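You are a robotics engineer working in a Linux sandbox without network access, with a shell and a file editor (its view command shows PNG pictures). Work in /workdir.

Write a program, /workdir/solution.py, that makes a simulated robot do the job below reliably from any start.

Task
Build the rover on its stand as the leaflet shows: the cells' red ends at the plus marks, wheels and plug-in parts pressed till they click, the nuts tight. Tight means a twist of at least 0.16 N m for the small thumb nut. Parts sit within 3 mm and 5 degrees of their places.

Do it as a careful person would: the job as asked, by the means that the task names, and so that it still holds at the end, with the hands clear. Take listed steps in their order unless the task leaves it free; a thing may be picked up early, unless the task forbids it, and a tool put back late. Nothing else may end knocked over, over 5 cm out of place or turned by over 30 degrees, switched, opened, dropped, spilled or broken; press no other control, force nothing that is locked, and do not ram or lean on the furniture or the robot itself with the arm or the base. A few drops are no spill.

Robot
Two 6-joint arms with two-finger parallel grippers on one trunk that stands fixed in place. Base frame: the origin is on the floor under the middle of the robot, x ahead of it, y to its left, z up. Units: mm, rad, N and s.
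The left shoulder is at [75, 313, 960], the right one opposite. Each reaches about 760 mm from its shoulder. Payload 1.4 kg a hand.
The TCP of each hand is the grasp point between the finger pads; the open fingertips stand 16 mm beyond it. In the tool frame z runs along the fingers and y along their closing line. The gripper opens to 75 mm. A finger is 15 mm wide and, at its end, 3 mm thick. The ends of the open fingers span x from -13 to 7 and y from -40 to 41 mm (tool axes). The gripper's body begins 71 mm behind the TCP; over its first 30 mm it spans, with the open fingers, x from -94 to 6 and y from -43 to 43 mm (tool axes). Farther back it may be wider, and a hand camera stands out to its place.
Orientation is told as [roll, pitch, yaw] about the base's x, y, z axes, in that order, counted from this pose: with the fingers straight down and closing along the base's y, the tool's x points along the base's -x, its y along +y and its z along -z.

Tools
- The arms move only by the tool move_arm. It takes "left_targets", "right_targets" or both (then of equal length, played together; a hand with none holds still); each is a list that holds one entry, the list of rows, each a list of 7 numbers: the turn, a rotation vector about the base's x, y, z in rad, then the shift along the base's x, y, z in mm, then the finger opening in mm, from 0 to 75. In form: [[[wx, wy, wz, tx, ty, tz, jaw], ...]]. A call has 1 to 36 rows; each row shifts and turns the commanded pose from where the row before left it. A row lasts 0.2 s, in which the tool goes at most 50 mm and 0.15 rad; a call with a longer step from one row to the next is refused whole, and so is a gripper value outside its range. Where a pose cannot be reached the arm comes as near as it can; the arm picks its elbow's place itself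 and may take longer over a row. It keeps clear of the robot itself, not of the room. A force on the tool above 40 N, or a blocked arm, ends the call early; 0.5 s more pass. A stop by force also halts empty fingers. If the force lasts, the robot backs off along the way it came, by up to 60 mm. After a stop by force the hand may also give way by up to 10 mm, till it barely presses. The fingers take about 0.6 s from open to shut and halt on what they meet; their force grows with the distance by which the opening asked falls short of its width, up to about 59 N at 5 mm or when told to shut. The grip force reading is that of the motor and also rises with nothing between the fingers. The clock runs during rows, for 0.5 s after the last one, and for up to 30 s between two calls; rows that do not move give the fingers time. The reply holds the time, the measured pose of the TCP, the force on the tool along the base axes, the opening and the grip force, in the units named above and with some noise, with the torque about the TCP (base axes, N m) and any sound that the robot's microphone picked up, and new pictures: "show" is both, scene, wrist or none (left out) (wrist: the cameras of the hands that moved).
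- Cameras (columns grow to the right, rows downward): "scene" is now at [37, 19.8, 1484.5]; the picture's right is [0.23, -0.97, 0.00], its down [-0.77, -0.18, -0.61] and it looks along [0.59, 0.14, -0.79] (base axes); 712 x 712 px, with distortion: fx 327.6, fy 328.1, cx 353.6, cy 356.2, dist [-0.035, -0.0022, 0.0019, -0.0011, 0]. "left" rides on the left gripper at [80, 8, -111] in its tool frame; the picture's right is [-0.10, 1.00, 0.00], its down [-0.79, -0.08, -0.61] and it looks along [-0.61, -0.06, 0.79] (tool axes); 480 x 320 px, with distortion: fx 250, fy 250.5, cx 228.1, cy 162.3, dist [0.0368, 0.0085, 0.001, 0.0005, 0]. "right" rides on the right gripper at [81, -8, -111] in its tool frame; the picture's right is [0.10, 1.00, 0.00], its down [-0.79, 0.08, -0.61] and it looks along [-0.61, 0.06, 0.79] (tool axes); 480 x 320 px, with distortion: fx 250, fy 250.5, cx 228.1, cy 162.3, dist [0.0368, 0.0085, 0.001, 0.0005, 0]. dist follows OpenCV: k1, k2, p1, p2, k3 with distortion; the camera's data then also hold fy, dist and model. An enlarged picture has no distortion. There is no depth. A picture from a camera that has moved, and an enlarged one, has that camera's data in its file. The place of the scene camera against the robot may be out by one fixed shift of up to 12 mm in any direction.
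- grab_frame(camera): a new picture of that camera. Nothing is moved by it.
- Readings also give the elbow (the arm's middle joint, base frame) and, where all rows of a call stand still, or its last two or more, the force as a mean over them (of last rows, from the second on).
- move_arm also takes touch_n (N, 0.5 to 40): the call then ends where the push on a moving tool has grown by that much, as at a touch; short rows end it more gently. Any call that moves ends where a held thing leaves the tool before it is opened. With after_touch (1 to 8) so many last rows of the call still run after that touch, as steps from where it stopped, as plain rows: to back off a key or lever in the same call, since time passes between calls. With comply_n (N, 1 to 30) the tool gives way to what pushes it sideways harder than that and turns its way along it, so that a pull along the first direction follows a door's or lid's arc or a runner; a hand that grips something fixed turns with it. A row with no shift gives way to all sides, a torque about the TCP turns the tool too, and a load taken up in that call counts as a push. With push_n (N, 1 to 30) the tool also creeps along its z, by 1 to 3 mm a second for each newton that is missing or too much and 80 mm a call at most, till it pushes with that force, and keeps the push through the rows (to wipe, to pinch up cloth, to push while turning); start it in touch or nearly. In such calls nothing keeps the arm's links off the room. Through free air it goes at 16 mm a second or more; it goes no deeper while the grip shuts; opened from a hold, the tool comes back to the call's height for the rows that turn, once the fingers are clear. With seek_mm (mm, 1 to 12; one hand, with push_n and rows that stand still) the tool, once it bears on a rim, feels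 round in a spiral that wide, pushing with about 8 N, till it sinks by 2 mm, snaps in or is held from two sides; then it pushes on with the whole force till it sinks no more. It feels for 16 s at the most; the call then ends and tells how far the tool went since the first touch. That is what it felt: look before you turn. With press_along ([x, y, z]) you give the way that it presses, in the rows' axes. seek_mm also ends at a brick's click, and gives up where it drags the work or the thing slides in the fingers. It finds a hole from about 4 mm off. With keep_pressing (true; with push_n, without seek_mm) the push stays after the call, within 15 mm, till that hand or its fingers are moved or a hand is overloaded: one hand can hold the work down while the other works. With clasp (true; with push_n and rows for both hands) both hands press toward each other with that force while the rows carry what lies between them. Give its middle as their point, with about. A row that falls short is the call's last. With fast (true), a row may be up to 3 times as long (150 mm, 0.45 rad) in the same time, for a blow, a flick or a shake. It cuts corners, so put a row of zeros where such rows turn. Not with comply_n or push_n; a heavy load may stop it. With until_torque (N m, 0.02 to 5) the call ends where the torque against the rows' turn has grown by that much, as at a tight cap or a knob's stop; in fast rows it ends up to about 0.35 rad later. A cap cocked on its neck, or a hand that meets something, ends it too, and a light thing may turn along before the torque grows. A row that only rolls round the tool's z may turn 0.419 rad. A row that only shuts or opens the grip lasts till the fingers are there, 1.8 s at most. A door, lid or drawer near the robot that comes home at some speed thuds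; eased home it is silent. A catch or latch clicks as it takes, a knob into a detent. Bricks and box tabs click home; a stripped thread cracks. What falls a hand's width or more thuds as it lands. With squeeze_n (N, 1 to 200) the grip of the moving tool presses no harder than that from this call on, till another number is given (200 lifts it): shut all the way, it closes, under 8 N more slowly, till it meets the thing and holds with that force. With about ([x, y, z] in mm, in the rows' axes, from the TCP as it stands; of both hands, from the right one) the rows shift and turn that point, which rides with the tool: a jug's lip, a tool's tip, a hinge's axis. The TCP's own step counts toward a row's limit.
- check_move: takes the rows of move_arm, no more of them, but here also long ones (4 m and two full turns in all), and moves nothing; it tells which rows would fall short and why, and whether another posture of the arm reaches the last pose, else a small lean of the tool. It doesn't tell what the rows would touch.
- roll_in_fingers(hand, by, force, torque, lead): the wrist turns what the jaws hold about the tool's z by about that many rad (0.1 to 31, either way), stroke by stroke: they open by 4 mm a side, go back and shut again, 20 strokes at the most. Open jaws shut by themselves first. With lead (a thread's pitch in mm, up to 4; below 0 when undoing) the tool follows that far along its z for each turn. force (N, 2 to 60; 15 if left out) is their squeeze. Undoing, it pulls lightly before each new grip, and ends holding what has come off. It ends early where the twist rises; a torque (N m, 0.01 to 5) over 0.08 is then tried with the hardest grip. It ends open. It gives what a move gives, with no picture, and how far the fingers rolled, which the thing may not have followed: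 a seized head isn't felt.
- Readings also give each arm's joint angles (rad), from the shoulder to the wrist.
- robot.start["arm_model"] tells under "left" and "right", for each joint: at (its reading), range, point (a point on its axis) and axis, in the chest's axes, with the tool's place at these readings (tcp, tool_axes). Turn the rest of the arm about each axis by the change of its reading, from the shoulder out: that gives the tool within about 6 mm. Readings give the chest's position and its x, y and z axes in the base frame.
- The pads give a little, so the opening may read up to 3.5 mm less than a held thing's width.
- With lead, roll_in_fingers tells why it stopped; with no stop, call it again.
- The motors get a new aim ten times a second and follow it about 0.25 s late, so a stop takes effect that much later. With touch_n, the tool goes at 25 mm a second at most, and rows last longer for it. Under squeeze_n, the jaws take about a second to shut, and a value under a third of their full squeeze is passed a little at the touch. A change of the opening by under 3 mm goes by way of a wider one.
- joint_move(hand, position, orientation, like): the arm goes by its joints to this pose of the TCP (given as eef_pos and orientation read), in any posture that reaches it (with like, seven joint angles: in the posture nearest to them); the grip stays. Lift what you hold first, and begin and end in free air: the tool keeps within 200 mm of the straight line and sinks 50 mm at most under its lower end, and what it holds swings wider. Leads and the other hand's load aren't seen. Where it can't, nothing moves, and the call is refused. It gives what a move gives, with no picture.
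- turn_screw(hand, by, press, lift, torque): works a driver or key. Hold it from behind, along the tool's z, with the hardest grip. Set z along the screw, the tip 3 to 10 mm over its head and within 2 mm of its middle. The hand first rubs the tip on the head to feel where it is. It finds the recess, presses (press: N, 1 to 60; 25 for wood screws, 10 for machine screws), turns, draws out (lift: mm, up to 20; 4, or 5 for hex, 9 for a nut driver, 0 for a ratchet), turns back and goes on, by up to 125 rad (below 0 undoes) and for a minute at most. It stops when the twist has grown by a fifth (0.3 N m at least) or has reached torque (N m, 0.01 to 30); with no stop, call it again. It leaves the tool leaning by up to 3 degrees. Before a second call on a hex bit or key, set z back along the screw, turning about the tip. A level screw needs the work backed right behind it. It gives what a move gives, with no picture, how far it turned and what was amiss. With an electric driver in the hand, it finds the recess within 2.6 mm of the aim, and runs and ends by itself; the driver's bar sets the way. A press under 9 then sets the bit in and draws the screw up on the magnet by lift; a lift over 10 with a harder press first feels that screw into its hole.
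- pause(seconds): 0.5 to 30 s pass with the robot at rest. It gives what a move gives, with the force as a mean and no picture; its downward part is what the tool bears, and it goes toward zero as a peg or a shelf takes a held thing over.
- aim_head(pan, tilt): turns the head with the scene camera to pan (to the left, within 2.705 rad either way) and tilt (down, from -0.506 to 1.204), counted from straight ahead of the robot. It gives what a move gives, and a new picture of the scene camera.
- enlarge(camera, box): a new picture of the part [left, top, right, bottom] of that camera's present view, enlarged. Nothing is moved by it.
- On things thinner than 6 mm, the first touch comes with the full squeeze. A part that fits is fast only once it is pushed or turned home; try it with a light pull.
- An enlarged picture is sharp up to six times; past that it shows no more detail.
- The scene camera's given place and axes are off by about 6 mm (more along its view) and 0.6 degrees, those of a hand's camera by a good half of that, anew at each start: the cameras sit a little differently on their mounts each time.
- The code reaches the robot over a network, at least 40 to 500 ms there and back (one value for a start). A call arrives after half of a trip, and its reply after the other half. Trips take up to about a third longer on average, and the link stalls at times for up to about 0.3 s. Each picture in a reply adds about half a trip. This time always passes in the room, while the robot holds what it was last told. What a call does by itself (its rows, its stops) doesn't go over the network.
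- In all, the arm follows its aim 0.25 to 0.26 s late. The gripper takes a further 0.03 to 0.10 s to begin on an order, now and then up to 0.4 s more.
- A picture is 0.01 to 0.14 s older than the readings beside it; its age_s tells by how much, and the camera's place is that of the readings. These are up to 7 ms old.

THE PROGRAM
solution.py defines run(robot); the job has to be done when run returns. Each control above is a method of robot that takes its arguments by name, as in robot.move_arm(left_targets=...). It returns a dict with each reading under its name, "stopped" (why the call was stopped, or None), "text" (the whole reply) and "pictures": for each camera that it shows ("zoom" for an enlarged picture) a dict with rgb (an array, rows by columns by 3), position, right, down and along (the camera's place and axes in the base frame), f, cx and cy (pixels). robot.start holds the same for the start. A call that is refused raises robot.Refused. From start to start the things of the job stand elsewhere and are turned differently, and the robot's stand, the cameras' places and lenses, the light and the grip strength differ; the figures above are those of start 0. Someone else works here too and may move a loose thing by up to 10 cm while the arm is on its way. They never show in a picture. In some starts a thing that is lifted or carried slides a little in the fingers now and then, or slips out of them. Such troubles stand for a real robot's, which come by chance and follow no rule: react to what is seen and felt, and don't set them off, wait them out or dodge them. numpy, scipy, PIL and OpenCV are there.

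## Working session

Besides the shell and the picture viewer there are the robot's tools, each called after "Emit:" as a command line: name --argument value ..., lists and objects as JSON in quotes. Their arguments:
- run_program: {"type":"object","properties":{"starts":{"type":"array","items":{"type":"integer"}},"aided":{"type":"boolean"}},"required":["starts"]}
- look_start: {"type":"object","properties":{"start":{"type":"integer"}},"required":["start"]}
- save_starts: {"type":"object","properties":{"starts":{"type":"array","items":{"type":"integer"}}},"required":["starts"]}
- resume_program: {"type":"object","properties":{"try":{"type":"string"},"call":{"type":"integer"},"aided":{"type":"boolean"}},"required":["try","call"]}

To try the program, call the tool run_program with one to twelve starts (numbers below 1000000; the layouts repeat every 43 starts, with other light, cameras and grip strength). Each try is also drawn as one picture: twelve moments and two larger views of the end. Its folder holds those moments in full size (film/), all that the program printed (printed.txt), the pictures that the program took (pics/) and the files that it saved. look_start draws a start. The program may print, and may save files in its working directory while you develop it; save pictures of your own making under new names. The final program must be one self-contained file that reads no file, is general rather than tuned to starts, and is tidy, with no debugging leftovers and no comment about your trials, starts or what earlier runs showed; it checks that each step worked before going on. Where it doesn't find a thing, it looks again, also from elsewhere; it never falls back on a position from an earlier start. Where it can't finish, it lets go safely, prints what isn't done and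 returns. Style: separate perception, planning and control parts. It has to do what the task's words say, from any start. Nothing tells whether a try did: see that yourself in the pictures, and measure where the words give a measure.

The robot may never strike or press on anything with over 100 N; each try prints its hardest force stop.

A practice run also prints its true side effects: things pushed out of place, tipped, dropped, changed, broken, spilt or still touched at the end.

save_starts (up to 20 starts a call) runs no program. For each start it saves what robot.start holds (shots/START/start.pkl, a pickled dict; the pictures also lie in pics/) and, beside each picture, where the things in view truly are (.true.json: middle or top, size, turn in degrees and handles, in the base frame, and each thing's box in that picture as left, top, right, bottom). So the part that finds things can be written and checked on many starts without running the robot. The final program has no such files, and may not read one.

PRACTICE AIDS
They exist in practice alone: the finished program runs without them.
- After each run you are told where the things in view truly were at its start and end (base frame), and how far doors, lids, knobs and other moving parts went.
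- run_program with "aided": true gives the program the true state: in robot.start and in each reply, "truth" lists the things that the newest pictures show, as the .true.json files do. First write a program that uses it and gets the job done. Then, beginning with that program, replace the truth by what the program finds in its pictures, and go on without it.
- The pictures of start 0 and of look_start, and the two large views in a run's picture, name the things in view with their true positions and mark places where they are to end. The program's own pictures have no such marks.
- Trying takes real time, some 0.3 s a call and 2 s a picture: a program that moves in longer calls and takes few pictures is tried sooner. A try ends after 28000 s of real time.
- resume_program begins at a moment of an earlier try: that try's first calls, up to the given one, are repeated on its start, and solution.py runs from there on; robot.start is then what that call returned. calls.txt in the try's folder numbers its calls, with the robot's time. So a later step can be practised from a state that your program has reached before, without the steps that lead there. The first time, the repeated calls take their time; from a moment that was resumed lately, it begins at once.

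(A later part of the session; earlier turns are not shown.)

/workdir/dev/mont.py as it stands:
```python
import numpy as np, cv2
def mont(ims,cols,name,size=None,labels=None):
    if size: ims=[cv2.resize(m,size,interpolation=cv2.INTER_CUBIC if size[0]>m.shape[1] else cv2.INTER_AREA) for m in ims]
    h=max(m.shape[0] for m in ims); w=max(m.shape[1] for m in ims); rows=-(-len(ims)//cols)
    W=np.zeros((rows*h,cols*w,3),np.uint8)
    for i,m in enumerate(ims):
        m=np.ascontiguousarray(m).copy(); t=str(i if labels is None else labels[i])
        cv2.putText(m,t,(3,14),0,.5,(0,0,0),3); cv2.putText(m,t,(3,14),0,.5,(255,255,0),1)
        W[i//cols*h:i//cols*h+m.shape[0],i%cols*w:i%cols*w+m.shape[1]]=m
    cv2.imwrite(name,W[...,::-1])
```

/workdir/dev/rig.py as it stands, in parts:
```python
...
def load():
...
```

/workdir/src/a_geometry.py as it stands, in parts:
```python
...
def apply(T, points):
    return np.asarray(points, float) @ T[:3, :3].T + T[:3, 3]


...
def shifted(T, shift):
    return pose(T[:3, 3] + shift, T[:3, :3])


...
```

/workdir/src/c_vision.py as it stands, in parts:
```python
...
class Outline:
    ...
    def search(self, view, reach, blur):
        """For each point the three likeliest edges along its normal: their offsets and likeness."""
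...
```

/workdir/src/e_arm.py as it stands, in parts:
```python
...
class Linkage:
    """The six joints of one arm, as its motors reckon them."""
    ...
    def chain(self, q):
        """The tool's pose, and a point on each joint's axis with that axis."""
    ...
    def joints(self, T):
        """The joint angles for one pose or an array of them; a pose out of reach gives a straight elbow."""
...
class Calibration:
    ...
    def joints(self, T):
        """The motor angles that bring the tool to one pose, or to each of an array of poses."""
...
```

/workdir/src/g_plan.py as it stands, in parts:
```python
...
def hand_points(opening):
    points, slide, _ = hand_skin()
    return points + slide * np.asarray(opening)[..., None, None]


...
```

```bash
cd /workdir; python3 - <<'E'
import sys,pickle,re; sys.path[:0]=['dev','src']
from g_plan import *
D=pickle.load(open('runs/015_start3/body.pkl','rb'))
from collections import Counter
print(Counter(re.sub(r'[\d.]+','#',t)[:170] for _,_,t in D).most_common(6))
st=pickle.load(open('shots/3/start.pkl','rb')); print(Linkage(st,'left').ranges.round(2).tolist())
for name,path,t in D:
    m=re.search(r'rows? (\d+)',t)
    if 'body' in t and m:
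        k=int(m.group(1)); T=path[k]; L=Linkage(st,name); q=L.joints(T); _,pts,_=L.chain(q)
        H=apply(T,hand_points(40.)); h=H[np.argmin(H[:,0])]
        print(name[0],k,len(path)-1,T[:3,3].round(),'minx',h.round(),'wrist',pts[3].round(),pts[4].round(),'q',q.round(1))
E
```

```text
[('every row is in reach', 15), ("right hand would fall short: row #, #, #, #, #, #, # (row #: the arm would meet the robot's body; short by # mm and # rad; no clear posture reaches the last pose from her", 14), ("left hand would fall short: row #, #, #, #, #, #, # (row #: the arm would meet the robot's body; short by # mm and # rad; no clear posture reaches the last pose from here", 9), ("left hand would fall short: row #, #, #, #, #, # (row #: the arm would meet the robot's body; short by # mm and # rad; no clear posture reaches the last pose from here)", 9), ("right hand would fall short: row #, #, #, #, # (row #: the arm would meet the robot's body; short by # mm and # rad; no clear posture reaches the last pose from here)", 8), ("left hand would fall short: row #, #, #, #, #, #, #, # (row #: the arm would meet the robot's body; short by # mm and # rad; no clear posture reaches the last pose from h", 7)]
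[[-2.58, 3.02], [-1.54, 2.06], [0.03, 3.05], [-1.54, 1.54], [0.03, 3.11], [-2.06, 2.06]]
l 19 30 [250. -69. 750.] minx [142.  22. 841.] wrist [243.   7. 981.] [260. -21. 915.] q [1.  0.6 2.  0.  1.5 0.4]
l 23 24 [210. 140. 750.] minx [169. 125. 861.] wrist [248. 175. 988.] [241. 180. 914.] q [0.6 0.3 2.6 0.4 1.5 1.9]
l 20 26 [240. 298. 900.] minx [ 45. 371. 989.] wrist [  76.  311. 1067.] [ 113.  339. 1009.] q [-0.6 -1.3  3.   0.8  1.2  1.4]
l 23 30 [210. 344. 790.] minx [163. 383. 892.] wrist [ 248.  354. 1033.] [237. 351. 960.] q [-0.3  0.   2.6  0.6  1.3 -1.6]
l 25 30 [190. 275. 850.] minx [132. 300. 973.] wrist [ 295.  403. 1022.] [262. 388. 958.] q [-0.4  0.3  2.4  1.   1.1  0.2]
l 25 30 [190. 403. 750.] minx [157. 341. 870.] wrist [274. 475. 968.] [257. 461. 897.] q [-0.7  0.5  2.3  0.6  1.7  0.4]
l 22 26 [220. 352. 790.] minx [107. 282. 892.] wrist [ 182.  360. 1031.] [201. 369. 960.] q [-0.5 -0.2  2.9  0.2  1.5  0.4]
l 24 30 [200. 288. 850.] minx [173. 289. 845.] wrist [ 302.  388. 1046.] [267. 376. 982.] q [-0.3  0.2  2.4  1.1  1.5  1.2]
l 27 30 [170. 194. 790.] minx [ 87. 193. 901.] wrist [ 244.  213. 1021.] [236. 216. 947.] q [0.4 0.1 2.6 0.5 1.5 0.8]
l 27 30 [170.  89. 790.] minx [ 79.  95. 894.] wrist [ 228.   92. 1027.] [226.  95. 953.] q [0.9 0.3 2.3 0.6 1.5 1.1]
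l 23 30 [210. 326. 850.] minx [ 82. 381. 944.] wrist [ 225.  450. 1053.] [211. 438. 981.] q [-0.7  0.1  2.5  0.8  1.  -0.4]
l 27 30 [170. 251. 790.] minx [ 79. 264. 893.] wrist [ 230.  264. 1026.] [225. 265. 952.] q [ 0.2 -0.   2.7  0.5  1.5  0.4]
l 17 30 [270. 114. 790.] minx [142.  85. 975.] wrist [ 215.   77. 1023.] [216.  76. 949.] q [ 1.   0.3  2.3  0.5  1.7 -1.5]
l 25 30 [190. 123. 850.] minx [122. 202. 941.] wrist [ 238.  131. 1088.] [ 241.  127. 1014.] q [ 0.8  0.   2.3  0.7  1.3 -0.1]
l 20 30 [240. 292. 750.] minx [173. 368. 795.] wrist [306. 437. 925.] [268. 416. 866.] q [-0.5  0.7  2.3  0.8  1.2  1.6]
l 22 24 [220. 282. 750.] minx [148. 357. 929.] wrist [216. 305. 994.] [222. 305. 920.] q [-0.   0.1  2.8  0.1  1.2 -1.2]
l 26 30 [180. 406. 790.] minx [ 70. 385. 915.] wrist [ 198.  428. 1033.] [201. 431. 959.] q [-0.7  0.   2.7  0.4  1.5 -0.3]
l 26 30 [180. 416. 750.] minx [ 87. 405. 852.] wrist [223. 348. 975.] [226. 349. 901.] q [-0.3  0.3  2.8  0.   1.9 -0.7]
l 14 30 [300. -19. 750.] minx [145.  22. 800.] wrist [220.  94. 953.] [249.  57. 895.] q [ 0.9  0.6  2.4 -0.5  1.8  1.1]
l 23 30 [210. 255. 850.] minx [ 106.  344. 1030.] wrist [ 166.  311. 1082.] [ 174.  312. 1008.] q [-0.1 -0.6  2.8  0.8  1.5  1.8]
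l 13 30 [310. -31. 790.] minx [150. -12. 836.] wrist [ 229.  -19. 1017.] [240. -40. 947.] q [1.1 0.6 1.9 0.3 2.2 1. ]
l 20 30 [240.  22. 750.] minx [ 130. -122.  886.] wrist [ 209. -113.  946.] [199. -86. 877.] q [ 1.2  1.   1.5  1.   1.9 -0.7]
l 18 24 [260. 372. 790.] minx [145. 205. 891.] wrist [222. 236. 963.] [215. 239. 889.] q [ 0.4  0.4  2.8  0.1  2.3 -1.6]
l 24 26 [200. 425. 850.] minx [159. 458. 957.] wrist [ 251.  431. 1090.] [ 236.  421. 1018.] q [-0.6 -0.   2.4  1.   1.5 -1.9]
l 27 30 [170. 347. 790.] minx [ 75. 387. 883.] wrist [ 238.  419. 1014.] [220. 407. 943.] q [-0.6  0.2  2.6  0.7  1.2 -0.9]
l 24 30 [200.  -8. 850.] minx [ 115.  -74. 1049.] wrist [ 181.  -48. 1090.] [ 181.  -48. 1016.] q [ 1.2  0.5  1.8  0.9  1.6 -0.7]
l 29 30 [150. 408. 900.] minx [  -8.  420. 1062.] wrist [  69.  414. 1125.] [  69.  423. 1051.] q [-1.5 -0.6  2.6  1.   1.3  0.9]
l 24 30 [200. 318. 750.] minx [167. 411. 801.] wrist [320. 443. 921.] [277. 419. 866.] q [-0.5  0.7  2.2  0.9  1.5  1.3]
l 20 30 [240.  57. 790.] minx [151. -55. 966.] wrist [ 213.  -13. 1020.] [211.  -9. 946.] q [ 1.1  0.5  2.   0.7  1.8 -0.6]
l 25 30 [190. 319. 790.] minx [105. 257. 881.] wrist [ 245.  300. 1028.] [239. 300. 954.] q [-0.   0.   2.7  0.5  1.8  0.6]
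l 23 30 [210. 135. 750.] minx [175. 101. 849.] wrist [273. 164. 983.] [266. 169. 909.] q [ 0.6  0.4  2.4  0.4  1.  -1.3]
l 29 30 [150. 232. 900.] minx [ 47. 142. 996.] wrist [ 175.  179. 1138.] [ 164.  191. 1066.] q [ 0.8 -0.4  2.5  1.3  1.9  1.5]
l 19 30 [250. -68. 750.] minx [145. -71. 880.] wrist [285. -77. 992.] [285. -78. 918.] q [1.  0.9 1.5 0.8 1.6 0.8]
l 28 30 [160. 349. 900.] minx [ 119.  316. 1007.] wrist [ 183.  376. 1143.] [ 181.  374. 1069.] q [-0.5 -0.5  2.5  1.2  1.7  0.9]
l 23 30 [210. 193. 850.] minx [ 114.  124. 1043.] wrist [ 182.  149. 1088.] [ 183.  149. 1014.] q [ 0.9 -0.2  2.5  0.8  1.6 -1.1]
l 24 30 [200. 320. 790.] minx [113. 299. 896.] wrist [ 243.  390. 1018.] [235. 386. 945.] q [-0.5  0.1  2.6  0.5  1.4  0.2]
l 26 30 [180. -31. 790.] minx [ 89. -10. 892.] wrist [ 224.   47. 1013.] [233.  33. 940.] q [1.  0.4 2.2 0.3 1.3 1.4]
l 28 30 [160. 465. 750.] minx [ 44. 472. 870.] wrist [180. 498. 992.] [179. 496. 918.] q [-1.   0.3  2.5  0.3  1.4 -0.7]
l 24 30 [200. 369. 850.] minx [ 118.  335. 1058.] wrist [ 172.  321. 1088.] [ 182.  323. 1015.] q [-0.2 -0.6  2.8  0.8  2.1  1.7]
l 29 30 [150. 325. 900.] minx [ 105.  345. 1008.] wrist [ 190.  427. 1117.] [ 175.  413. 1045.] q [-0.8 -0.3  2.5  1.2  1.4  0.5]
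l 30 30 [140. 450. 850.] minx [ 12. 407. 949.] wrist [ 122.  444. 1094.] [ 128.  458. 1021.] q [-1.2 -0.3  2.6  0.7  1.3 -0.6]
l 23 30 [210. 105. 750.] minx [176. 130. 806.] wrist [240. 137. 989.] [247. 130. 916.] q [ 0.7  0.4  2.5  0.2  1.1 -0.7]
l 23 28 [210. 181. 750.] minx [172. 252. 838.] wrist [222. 218. 991.] [229. 215. 918.] q [ 0.5  0.2  2.7  0.1  1.1 -1.1]
l 25 30 [190. 179. 850.] minx [111.  75. 894.] wrist [ 257.   65. 1057.] [230.  98. 996.] q [0.9 0.3 2.1 1.3 2.  1.8]
l 20 30 [240. 337. 750.] minx [139. 371. 879.] wrist [253. 503. 913.] [230. 479. 847.] q [-0.8  0.8  2.3  0.5  0.9  0.1]
l 24 30 [200. 195. 790.] minx [107. 232. 924.] wrist [ 226.  153. 1029.] [225. 153. 955.] q [ 0.7  0.1  2.5  0.5  1.7 -0. ]
l 25 30 [190. 445. 850.] minx [159. 428. 911.] wrist [ 249.  375. 1071.] [239. 370. 997.] q [-0.4 -0.1  2.5  0.8  1.8 -1.7]
l 25 30 [190. 303. 900.] minx [  97.  272. 1083.] wrist [ 162.  311. 1144.] [ 178.  313. 1071.] q [-0.1 -0.7  2.6  1.   1.7  1. ]
l 21 22 [230. 264. 790.] minx [105. 275. 955.] wrist [ 164.  248. 1023.] [188. 236. 954.] q [ 0.5 -0.3  2.9  0.1  1.7 -0.6]
l 25 30 [190. 373. 750.] minx [152. 310. 867.] wrist [290. 422. 968.] [270. 411. 898.] q [-0.5  0.5  2.4  0.5  1.7  0.5]
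l 16 30 [280.  10. 750.] minx [138.  93. 906.] wrist [187. 120. 949.] [214.  82. 891.] q [ 1.   0.5  2.6 -0.6  1.4 -1.3]
l 25 30 [190. 455. 850.] minx [101. 534. 940.] wrist [ 190.  580. 1059.] [177. 552. 991.] q [-1.1  0.3  2.1  1.1  1.5  1.1]
l 26 30 [180.  80. 850.] minx [ 88. 133. 939.] wrist [ 217.  128. 1083.] [ 228.  116. 1011.] q [0.8 0.  2.4 0.5 1.3 0.4]
l 30 30 [140. 157. 900.] minx [  27.  181. 1022.] wrist [ 100.  291. 1083.] [ 130.  284. 1016.] q [ 0.2 -1.1  2.9  0.9  1.   1.2]
l 21 30 [230. 179. 790.] minx [125. 174. 969.] wrist [ 183.  111. 1014.] [184. 109. 940.] q [ 1.   0.2  2.5  0.4  1.9 -0.6]
l 23 30 [210.  62. 790.] minx [165.  31. 886.] wrist [ 209.  142. 1019.] [228. 122. 950.] q [ 0.8  0.2  2.6  0.   1.1 -0.8]
l 25 30 [190.   9. 850.] minx [155. -35. 977.] wrist [ 267.   76. 1062.] [264.  80. 989.] q [0.8 0.3 2.1 0.8 1.2 1.8]
l 24 30 [200. 290. 790.] minx [100. 340. 914.] wrist [ 215.  277. 1034.] [222. 276. 960.] q [ 0.2 -0.1  2.8  0.4  1.5 -0.5]
l 25 30 [190. 104. 790.] minx [163. 102. 785.] wrist [272. 228. 954.] [260. 233. 881.] q [0.3 0.5 2.6 0.3 0.8 1.4]
l 18 30 [260.  -9. 750.] minx [145.  46. 859.] wrist [258.  18. 993.] [269.   2. 921.] q [1.  0.6 2.  0.3 1.6 0.4]
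l 16 30 [280. 129. 750.] minx [154. 108. 859.] wrist [261. 169. 991.] [276. 160. 919.] q [0.6 0.4 2.5 0.1 1.7 1.1]
l 27 30 [170. 381. 900.] minx [ 27. 435. 968.] wrist [ 118.  380. 1139.] [ 124.  389. 1066.] q [-0.9 -0.7  2.6  1.1  1.1 -1.5]
l 28 30 [160. 167. 850.] minx [ 32. 175. 957.] wrist [ 158.  146. 1094.] [ 159.  144. 1020.] q [ 1.  -0.2  2.5  0.8  1.9  1. ]
r 27 30 [ 170. -266.  790.] minx [ 124. -282.  920.] wrist [ 313. -302.  983.] [ 281. -302.  917.] q [-0.   0.4  2.4  0.7  1.3 -0.2]
r 20 30 [240. -27. 750.] minx [144. -18. 850.] wrist [278. -68. 986.] [282. -64. 913.] q [0.8 0.6 2.1 0.4 1.5 1.3]
r 24 30 [ 200. -312.  750.] minx [ 114. -277.  853.] wrist [ 239. -362.  985.] [ 235. -361.  911.] q [-0.3  0.3  2.7  0.2  1.5  0.4]
r 20 30 [ 240. -262.  790.] minx [ 170. -136.  829.] wrist [274. -88. 945.] [ 242. -119.  886.] q [ 0.8  0.7  2.2  0.9  2.  -1. ]
r 26 30 [ 180. -157.  790.] minx [  56. -184.  899.] wrist [ 174. -202. 1030.] [ 188. -189.  959.] q [ 0.7 -0.1  2.8  0.2  1.6  0.9]
r 25 30 [ 190. -340.  790.] minx [ 117. -425.  872.] wrist [ 283. -407. 1007.] [ 257. -394.  939.] q [-0.4  0.3  2.4  0.8  1.2 -1.2]
r 24 30 [ 200. -347.  750.] minx [ 173. -351.  747.] wrist [ 304. -306.  967.] [ 268. -305.  902.] q [-0.   0.5  2.5  0.7  2.1  1.9]
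r 27 30 [ 170. -337.  750.] minx [  91. -361.  861.] wrist [ 258. -370.  975.] [ 243. -365.  903.] q [-0.3  0.4  2.6  0.4  1.5 -0.2]
r 24 30 [ 200. -271.  900.] minx [  31. -194. 1031.] wrist [ 109. -204. 1104.] [ 109. -204. 1030.] q [ 1.1 -0.6  2.7  1.1  2.  -1.2]
r 26 30 [180. -59. 790.] minx [ 86. -39. 890.] wrist [ 229.  -65. 1029.] [227. -68. 955.] q [0.9 0.4 2.2 0.6 1.6 1.3]
r 24 30 [ 200. -165.  850.] minx [  58. -222.  918.] wrist [ 134. -198. 1082.] [ 154. -172. 1015.] q [ 0.9 -0.5  2.7  0.4  1.8  0.3]
r 24 30 [ 200. -242.  750.] minx [ 163. -345.  765.] wrist [ 271. -373.  933.] [ 240. -362.  867.] q [-0.3  0.6  2.6  0.4  1.2  1.2]
r 25 30 [ 190. -376.  750.] minx [ 163. -378.  745.] wrist [ 298. -315.  958.] [ 267. -313.  891.] q [-0.1  0.5  2.5  0.6  1.7 -1.4]
r 17 30 [270. 108. 750.] minx [144.  83. 936.] wrist [207. 117. 984.] [208. 119. 910.] q [ 1.2  0.9  1.5  0.7  1.7 -1.7]
r 21 30 [ 230. -409.  750.] minx [ 140. -511.  931.] wrist [ 216. -495.  976.] [ 208. -485.  903.] q [-0.9  0.4  2.5  0.4  1.4  1.2]
r 23 30 [ 210. -295.  790.] minx [ 177. -393.  830.] wrist [ 267. -387. 1007.] [ 246. -378.  936.] q [-0.4  0.2  2.5  0.7  1.4  1.2]
r 22 28 [ 220. -283.  790.] minx [ 158. -272.  988.] wrist [ 225. -323. 1031.] [ 227. -324.  957.] q [-0.1 -0.1  2.7  0.4  1.6  1.1]
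r 18 30 [ 260. -390.  850.] minx [  71. -448.  961.] wrist [ 121. -387. 1036.] [ 142. -417.  972.] q [-1.  -0.4  2.9  0.1  1.1  1.1]
r 16 30 [ 280. -412.  790.] minx [ 123. -534.  900.] wrist [ 219. -567.  945.] [ 200. -534.  882.] q [-1.   0.7  2.2  0.8  1.   1.4]
r 22 26 [ 220. -326.  790.] minx [ 140. -310.  981.] wrist [ 206. -266. 1024.] [ 213. -265.  951.] q [ 0.2 -0.1  2.8  0.3  1.7 -1. ]
r 30 30 [ 140. -362.  900.] minx [  -3. -415.  969.] wrist [ 128. -490. 1107.] [ 116. -456. 1042.] q [-1.2 -0.2  2.4  1.4  1.  -1.5]
r 25 30 [190.  44. 850.] minx [ 39.  76. 916.] wrist [ 143.   55. 1089.] [ 143.   52. 1015.] q [1.3 0.5 1.8 0.9 2.1 1.8]
r 26 30 [180. -64. 850.] minx [  82. -113.  977.] wrist [ 201. -176. 1058.] [ 220. -159.  988.] q [ 0.7 -0.1  2.6  0.3  1.2  1.2]
r 21 30 [ 230. -305.  750.] minx [ 156. -136.  882.] wrist [ 236. -170.  942.] [ 217. -184.  872.] q [ 0.6  0.5  2.6  0.3  2.  -1.1]
r 16 24 [ 280. -347.  790.] minx [ 140. -323.  878.] wrist [ 229. -346. 1029.] [ 256. -354.  960.] q [-0.3 -0.   2.7  0.1  1.5  0.2]
r 21 30 [ 230. -378.  750.] minx [ 164. -255.  805.] wrist [ 258. -244.  936.] [ 236. -250.  865.] q [ 0.3  0.6  2.6  0.3  2.1 -1.5]
r 27 30 [ 170. -140.  850.] minx [  58. -122.  973.] wrist [ 196. -119. 1093.] [ 196. -119. 1019.] q [ 0.9 -0.   2.4  0.8  1.7  0.8]
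r 16 22 [280. -68. 750.] minx [149. -67. 911.] wrist [ 226. -103.  987.] [237. -90. 915.] q [0.9 0.4 2.4 0.1 1.9 1.7]
r 19 24 [ 250. -211.  750.] minx [ 143. -321.  818.] wrist [ 249. -298.  971.] [ 262. -298.  898.] q [ 0.   0.3  2.7 -0.1  0.9 -0.6]
r 25 30 [190.  46. 790.] minx [110.  85. 896.] wrist [ 252.   39. 1025.] [248.  31. 951.] q [1.1 0.7 1.8 0.8 1.5 1.6]
r 26 30 [ 180. -320.  900.] minx [  82. -479. 1029.] wrist [ 155. -449. 1098.] [ 144. -431. 1027.] q [-1.  -0.3  2.6  1.1  1.2  0.7]
r 22 30 [ 220. -256.  750.] minx [ 169. -352.  771.] wrist [ 278. -390.  935.] [ 248. -378.  869.] q [-0.4  0.6  2.5  0.5  1.2  1.3]
r 24 30 [ 200. -433.  850.] minx [  70. -506. 1021.] wrist [ 150. -531. 1063.] [ 143. -511.  992.] q [-1.2  0.1  2.4  0.9  1.3  1.4]
r 17 30 [ 270. -104.  750.] minx [155. -48. 858.] wrist [298. -41. 985.] [291. -49. 912.] q [0.8 0.7 2.  0.6 1.9 0.8]
r 20 30 [240. 108. 750.] minx [171. 114. 837.] wrist [242.  30. 981.] [255.  54. 913.] q [ 1.1  0.7  1.9  0.2  1.1 -1. ]
r 22 28 [ 220. -252.  750.] minx [ 162. -281.  947.] wrist [ 219. -219.  992.] [ 222. -217.  919.] q [ 0.5  0.2  2.7  0.2  1.5 -1. ]
r 16 30 [ 280. -147.  850.] minx [ 90. -48. 923.] wrist [ 169.  -50. 1016.] [165. -59. 942.] q [ 1.2  0.3  2.3  0.6  2.3 -1. ]
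r 22 30 [ 220. -294.  750.] minx [ 170. -301.  858.] wrist [ 230. -390.  969.] [ 221. -385.  896.] q [-0.5  0.4  2.7  0.2  1.3  1.1]
r 26 30 [ 180. -202.  790.] minx [ 104. -150.  894.] wrist [ 261. -185. 1021.] [ 245. -194.  949.] q [0.5 0.2 2.5 0.7 1.7 1.1]
r 23 30 [ 210. -225.  900.] minx [  75. -260.  993.] wrist [ 176. -269. 1137.] [ 200. -262. 1068.] q [ 0.3 -0.6  2.6  0.8  1.5  0.4]
r 25 30 [ 190. -233.  790.] minx [ 137. -198.  913.] wrist [301. -77. 940.] [ 265. -110.  884.] q [0.7 0.7 2.1 1.  1.8 0.1]
r 21 30 [230. -64. 750.] minx [ 139. -160.  910.] wrist [ 181. -120.  983.] [200. -93. 917.] q [ 1.   0.3  2.6 -0.3  1.5 -0.4]
r 21 24 [ 230. -338.  790.] minx [ 151. -430.  958.] wrist [ 213. -362. 1033.] [ 212. -362.  959.] q [-0.4 -0.1  2.7  0.5  1.1 -1.8]
r 23 30 [210.  99. 750.] minx [141.   7. 828.] wrist [272. -10. 944.] [291.  16. 877.] q [ 0.9  0.8  1.9 -0.   1.   0.5]
r 24 30 [ 200. -171.  850.] minx [ 100. -220.  974.] wrist [ 202. -132. 1091.] [ 205. -129. 1017.] q [ 0.9 -0.1  2.4  0.7  1.7  0. ]
r 23 30 [ 210. -338.  850.] minx [ 133. -399. 1033.] wrist [ 210. -454. 1058.] [ 199. -443.  986.] q [-0.8  0.   2.5  0.8  1.2  0.6]
r 27 30 [ 170. -302.  900.] minx [  71. -197.  985.] wrist [ 190. -244. 1136.] [ 183. -247. 1063.] q [ 0.4 -0.5  2.5  1.2  2.1  1.2]
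r 24 30 [ 200. -151.  850.] minx [  98. -140. 1030.] wrist [ 178. -115. 1089.] [ 182. -108. 1016.] q [ 1.  -0.1  2.4  0.7  1.8 -0. ]
r 21 30 [ 230. -288.  750.] minx [ 177. -220.  819.] wrist [ 290. -227.  979.] [ 267. -234.  909.] q [ 0.3  0.4  2.5  0.6  1.6 -1.6]
r 16 30 [280. 106. 790.] minx [105. 158. 924.] wrist [184. 159. 997.] [184. 157. 923.] q [ 1.3  1.   1.2  0.9  2.  -1.1]
r 22 30 [ 220. -463.  790.] minx [ 101. -524.  973.] wrist [ 167. -489. 1025.] [ 172. -497.  951.] q [-1.1  0.1  2.6  0.3  1.4  0.9]
r 23 30 [ 210. -416.  750.] minx [ 169. -483.  864.] wrist [ 258. -356.  979.] [ 250. -354.  905.] q [-0.3  0.3  2.6  0.3  1.7 -1.5]
r 26 30 [180.  71. 790.] minx [ 97.  99. 897.] wrist [ 239.   53. 1025.] [237.  49. 951.] q [1.1 0.7 1.7 0.8 1.5 1.6]
r 25 30 [ 190. -271.  850.] minx [ 123. -270.  971.] wrist [ 262. -386. 1046.] [ 240. -376.  977.] q [-0.4  0.1  2.5  0.9  1.2  0.4]
r 28 30 [ 160. -241.  900.] minx [  29. -164.  969.] wrist [ 175.  -86. 1085.] [ 157. -120. 1022.] q [1.1 0.  2.3 1.3 2.2 1. ]
r 24 30 [ 200. -330.  750.] minx [ 169. -237.  802.] wrist [ 274. -255.  969.] [ 249. -260.  899.] q [ 0.2  0.4  2.6  0.5  1.7 -1.4]
r 17 30 [270. -53. 750.] minx [129.  -7. 922.] wrist [205.  -6. 976.] [205.  -7. 902.] q [ 1.1  0.6  2.1  0.4  1.8 -1.3]
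r 26 30 [ 180. -368.  750.] minx [ 113. -409.  864.] wrist [ 282. -376.  972.] [ 261. -369.  902.] q [-0.3  0.4  2.5  0.5  1.5 -0.8]
r 28 30 [ 160. -193.  900.] minx [   8. -181.  969.] wrist [ 113.  -69. 1100.] [ 107.  -96. 1032.] q [ 1.3 -0.   2.3  1.2  2.2  0.8]
r 15 30 [290.  45. 790.] minx [ 98. 124. 881.] wrist [183. 165. 948.] [175. 136. 881.] q [ 1.3  1.1  1.2  1.3  2.2 -1.2]
r 22 28 [ 220. -309.  750.] minx [ 161. -427.  934.] wrist [ 218. -378.  982.] [ 215. -376.  908.] q [-0.5  0.2  2.8  0.2  1.4  1.2]
r 24 30 [200.   1. 850.] minx [ 144.   -5. 1050.] wrist [ 215.   44. 1090.] [ 215.   43. 1016.] q [ 1.1  0.5  1.7  0.9  1.6 -0.1]
```

```bash
cd /workdir; cat > tmp/body.py <<'E'
import sys,pickle,re; sys.path[:0]=['dev','src']
from g_plan import *
from scipy.optimize import least_squares
D=pickle.load(open('runs/015_start3/body.pkl','rb'))
st=pickle.load(open('shots/3/start.pkl','rb'))
B=[];OK=[]
for name,path,t in D:
    m=re.search(r'rows? (\d+)',t); L=Linkage(st,name)
    def pts(T):
        _,p,_=L.chain(L.joints(T)); H=apply(T,hand_points(40.))[::3]
        return np.vstack([H,np.linspace(p[2],p[3],6),np.linspace(p[3],p[4],3)])*[1,-L.sign,1]
    if m and 'body' in t and int(m.group(1))>7: k=int(m.group(1)); B.append(pts(shifted(path[k],[5,0,0])))
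    elif not m: OK.append(pts(path[-1]))
B=np.array(B); OK=np.array(OK)
def boxd(P,lo,hi): 
    d=np.maximum(lo-P,P-hi); return np.linalg.norm(np.maximum(d,0),axis=-1)+np.minimum(d.max(-1),0)
def dist(P,v):
    P=np.concatenate([P[...,:1],np.abs(P[...,1:2]),P[...,2:]],-1)
    a=boxd(P,np.array([-200,-1,0]),np.array([v[0],v[1],v[2]]))   # low platform
    b=boxd(P,np.array([-200,-1,0]),np.array([v[3],v[4],v[5]]))   # middle
    c=np.maximum(np.hypot(P[...,0]-v[6],P[...,1]-v[7])-v[8],P[...,2]-v[9])
    e=boxd(P,np.array([-200,-1,0]),np.array([v[10],v[11],v[12]]))
    return np.stack([a,b,c,e],-1).min(1)
def res(v): return np.r_[dist(B,v).min(-1),np.minimum(dist(OK,v).min(-1),0)]
rng=np.random.default_rng(0); best=None
for k in range(25):
    v0=np.array([170,450,780,140,100,880,60,300,60,950,80,400,900.])+rng.normal(0,25,13)
    r=least_squares(res,v0,loss='soft_l1',f_scale=5,diff_step=1e-2,max_nfev=40)
    if best is None or r.cost<best.cost: best=r
print(best.x.round(),np.percentile(best.fun[:len(B)],[0,5,25,50,75,95,100]).round(),np.bincount(dist(B,best.x).argmin(-1)),best.fun[len(B):].round())
E
python3 tmp/body.py
```

```text
[ 168.  450.  842.  162.  231.  873.  186.  314.    4. 1082.   33.  507.
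  917.] [-26. -12.  -4.  -1.   3.  12.  22.] [61 26 37  1] [ 0. -6.  0.  0.  0.  0.  0.  0.  0.  0.  0.  0.  0. -0.  0.]
```

```bash
cd /workdir; cat > tmp/body.py <<'E'
import sys,pickle,re; sys.path[:0]=['dev','src']
from g_plan import *
from scipy.optimize import least_squares
D=pickle.load(open('runs/015_start3/body.pkl','rb'))
st=pickle.load(open('shots/3/start.pkl','rb'))
B=[];OK=[]
for name,path,t in D:
    m=re.search(r'rows? (\d+)',t); L=Linkage(st,name)
    def pts(T):
        _,p,_=L.chain(L.joints(T)); H=apply(T,hand_points(40.))[::2]
        return np.vstack([H,p[1:3]])*[1,-L.sign,1]
    if m and 'body' in t and int(m.group(1))>7: k=int(m.group(1)); B.append(pts(shifted(path[k],[5,0,0])))
    elif not m: OK.append(pts(path[-1]))
B=np.array(B); OK=np.array(OK)
def boxd(P,lo,hi): 
    d=np.maximum(lo-P,P-hi); return np.linalg.norm(np.maximum(d,0),axis=-1)+np.minimum(d.max(-1),0)
def dist(Q,v):
    P=Q[:,:-2]; s,e=Q[:,-2:-1],Q[:,-1:]
    t=np.clip(((P-s)*(e-s)).sum(-1,keepdims=True)/264**2,0,1); up=np.linalg.norm(P-s-t*(e-s),axis=-1)-v[9]
    P=np.concatenate([P[...,:1],np.abs(P[...,1:2]),P[...,2:]],-1)
    a=boxd(P,np.array([-200,-100,0]),v[:3])-v[10]
    b=boxd(P,np.array([-200,-100,0]),v[3:6])-v[10]
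    c=np.maximum(np.hypot(P[...,0]-60,P[...,1]-300)-v[6],P[...,2]-v[7])
    d=np.hypot(P[...,0],P[...,1])-v[8]
    return np.stack([a,b,c,d,up],-1).min(1)
def res(v): return np.r_[dist(B,v).min(-1),np.minimum(dist(OK,v).min(-1),0)]
rng=np.random.default_rng(0); best=None
for k in range(25):
    v0=np.array([160,430,800,130,400,880,50,950,100,40,10.])+rng.normal(0,20,11)
    r=least_squares(res,v0,loss='soft_l1',f_scale=5,max_nfev=40)
    if best is None or r.cost<best.cost: best=r
print(best.x.round(),np.percentile(best.fun[:len(B)],[0,5,25,50,75,95,100]).round(),np.bincount(dist(B,best.x).argmin(-1)),best.fun[len(B):].round())
E
python3 tmp/body.py
```

```text
[ 290.  563.  962.   86.  386.  839.   44.  926.  -29.   52. -119.] [-30. -14.  -6.   0.   6.  11.  14.] [105   0   0   0  20] [ 0. -4.  0.  0.  0.  0.  0.  0.  0.  0.  0.  0.  0.  0.  0.]
```

```bash
cd /workdir; python3 - <<'E'
import json,glob,numpy as np,cv2,sys
sys.path[:0]=['dev']
from mont import mont
out=[]
for s in range(20):
    f=glob.glob(f'shots/{s}/**/*scene*.true.json',recursive=True)[0]; T=json.load(open(f)); T=T if isinstance(T,list) else T['things']
    im=cv2.imread(f.replace('.true.json','.png'))[...,::-1].astype(float); r=[]
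    for t in T:
        if t['name']=='rover cell':
            a,b,c,d=map(int,t['box']); w=im[b:d+1,a:c+1]; red=(w[...,0]>1.8*w[...,1]); teal=(w[...,1]>1.5*w[...,0])&(w[...,2]>.85*w[...,1])
            r.append('?' if red.sum()<3 or teal.sum()<3 else 'R' if np.nonzero(red)[1].mean()>np.nonzero(teal)[1].mean() else 'L')
    out.append(f"{s}:{''.join(r)}")
print(out)
fs=[f for n in (226,229,237,240,244,248,253,256,267,270,277,281) for f in glob.glob(f'runs/012_start3/pics/{n}_*.png')]
print(len(fs),fs[:2]); mont([cv2.imread(f)[...,::-1] for f in fs],4,'tmp/a.png',(330,220))
E
```

```text
['0:RR', '1:RR', '2:RR', '3:RR', '4:RR', '5:RR', '6:RR', '7:RR', '8:RR', '9:RR', '10:R?', '11:RR', '12:RR', '13:RR', '14:RR', '15:RR', '16:RR', '17:RR', '18:RR', '19:RR']
8 ['runs/012_start3/pics/229_zoom.png', 'runs/012_start3/pics/237_zoom.png']
```

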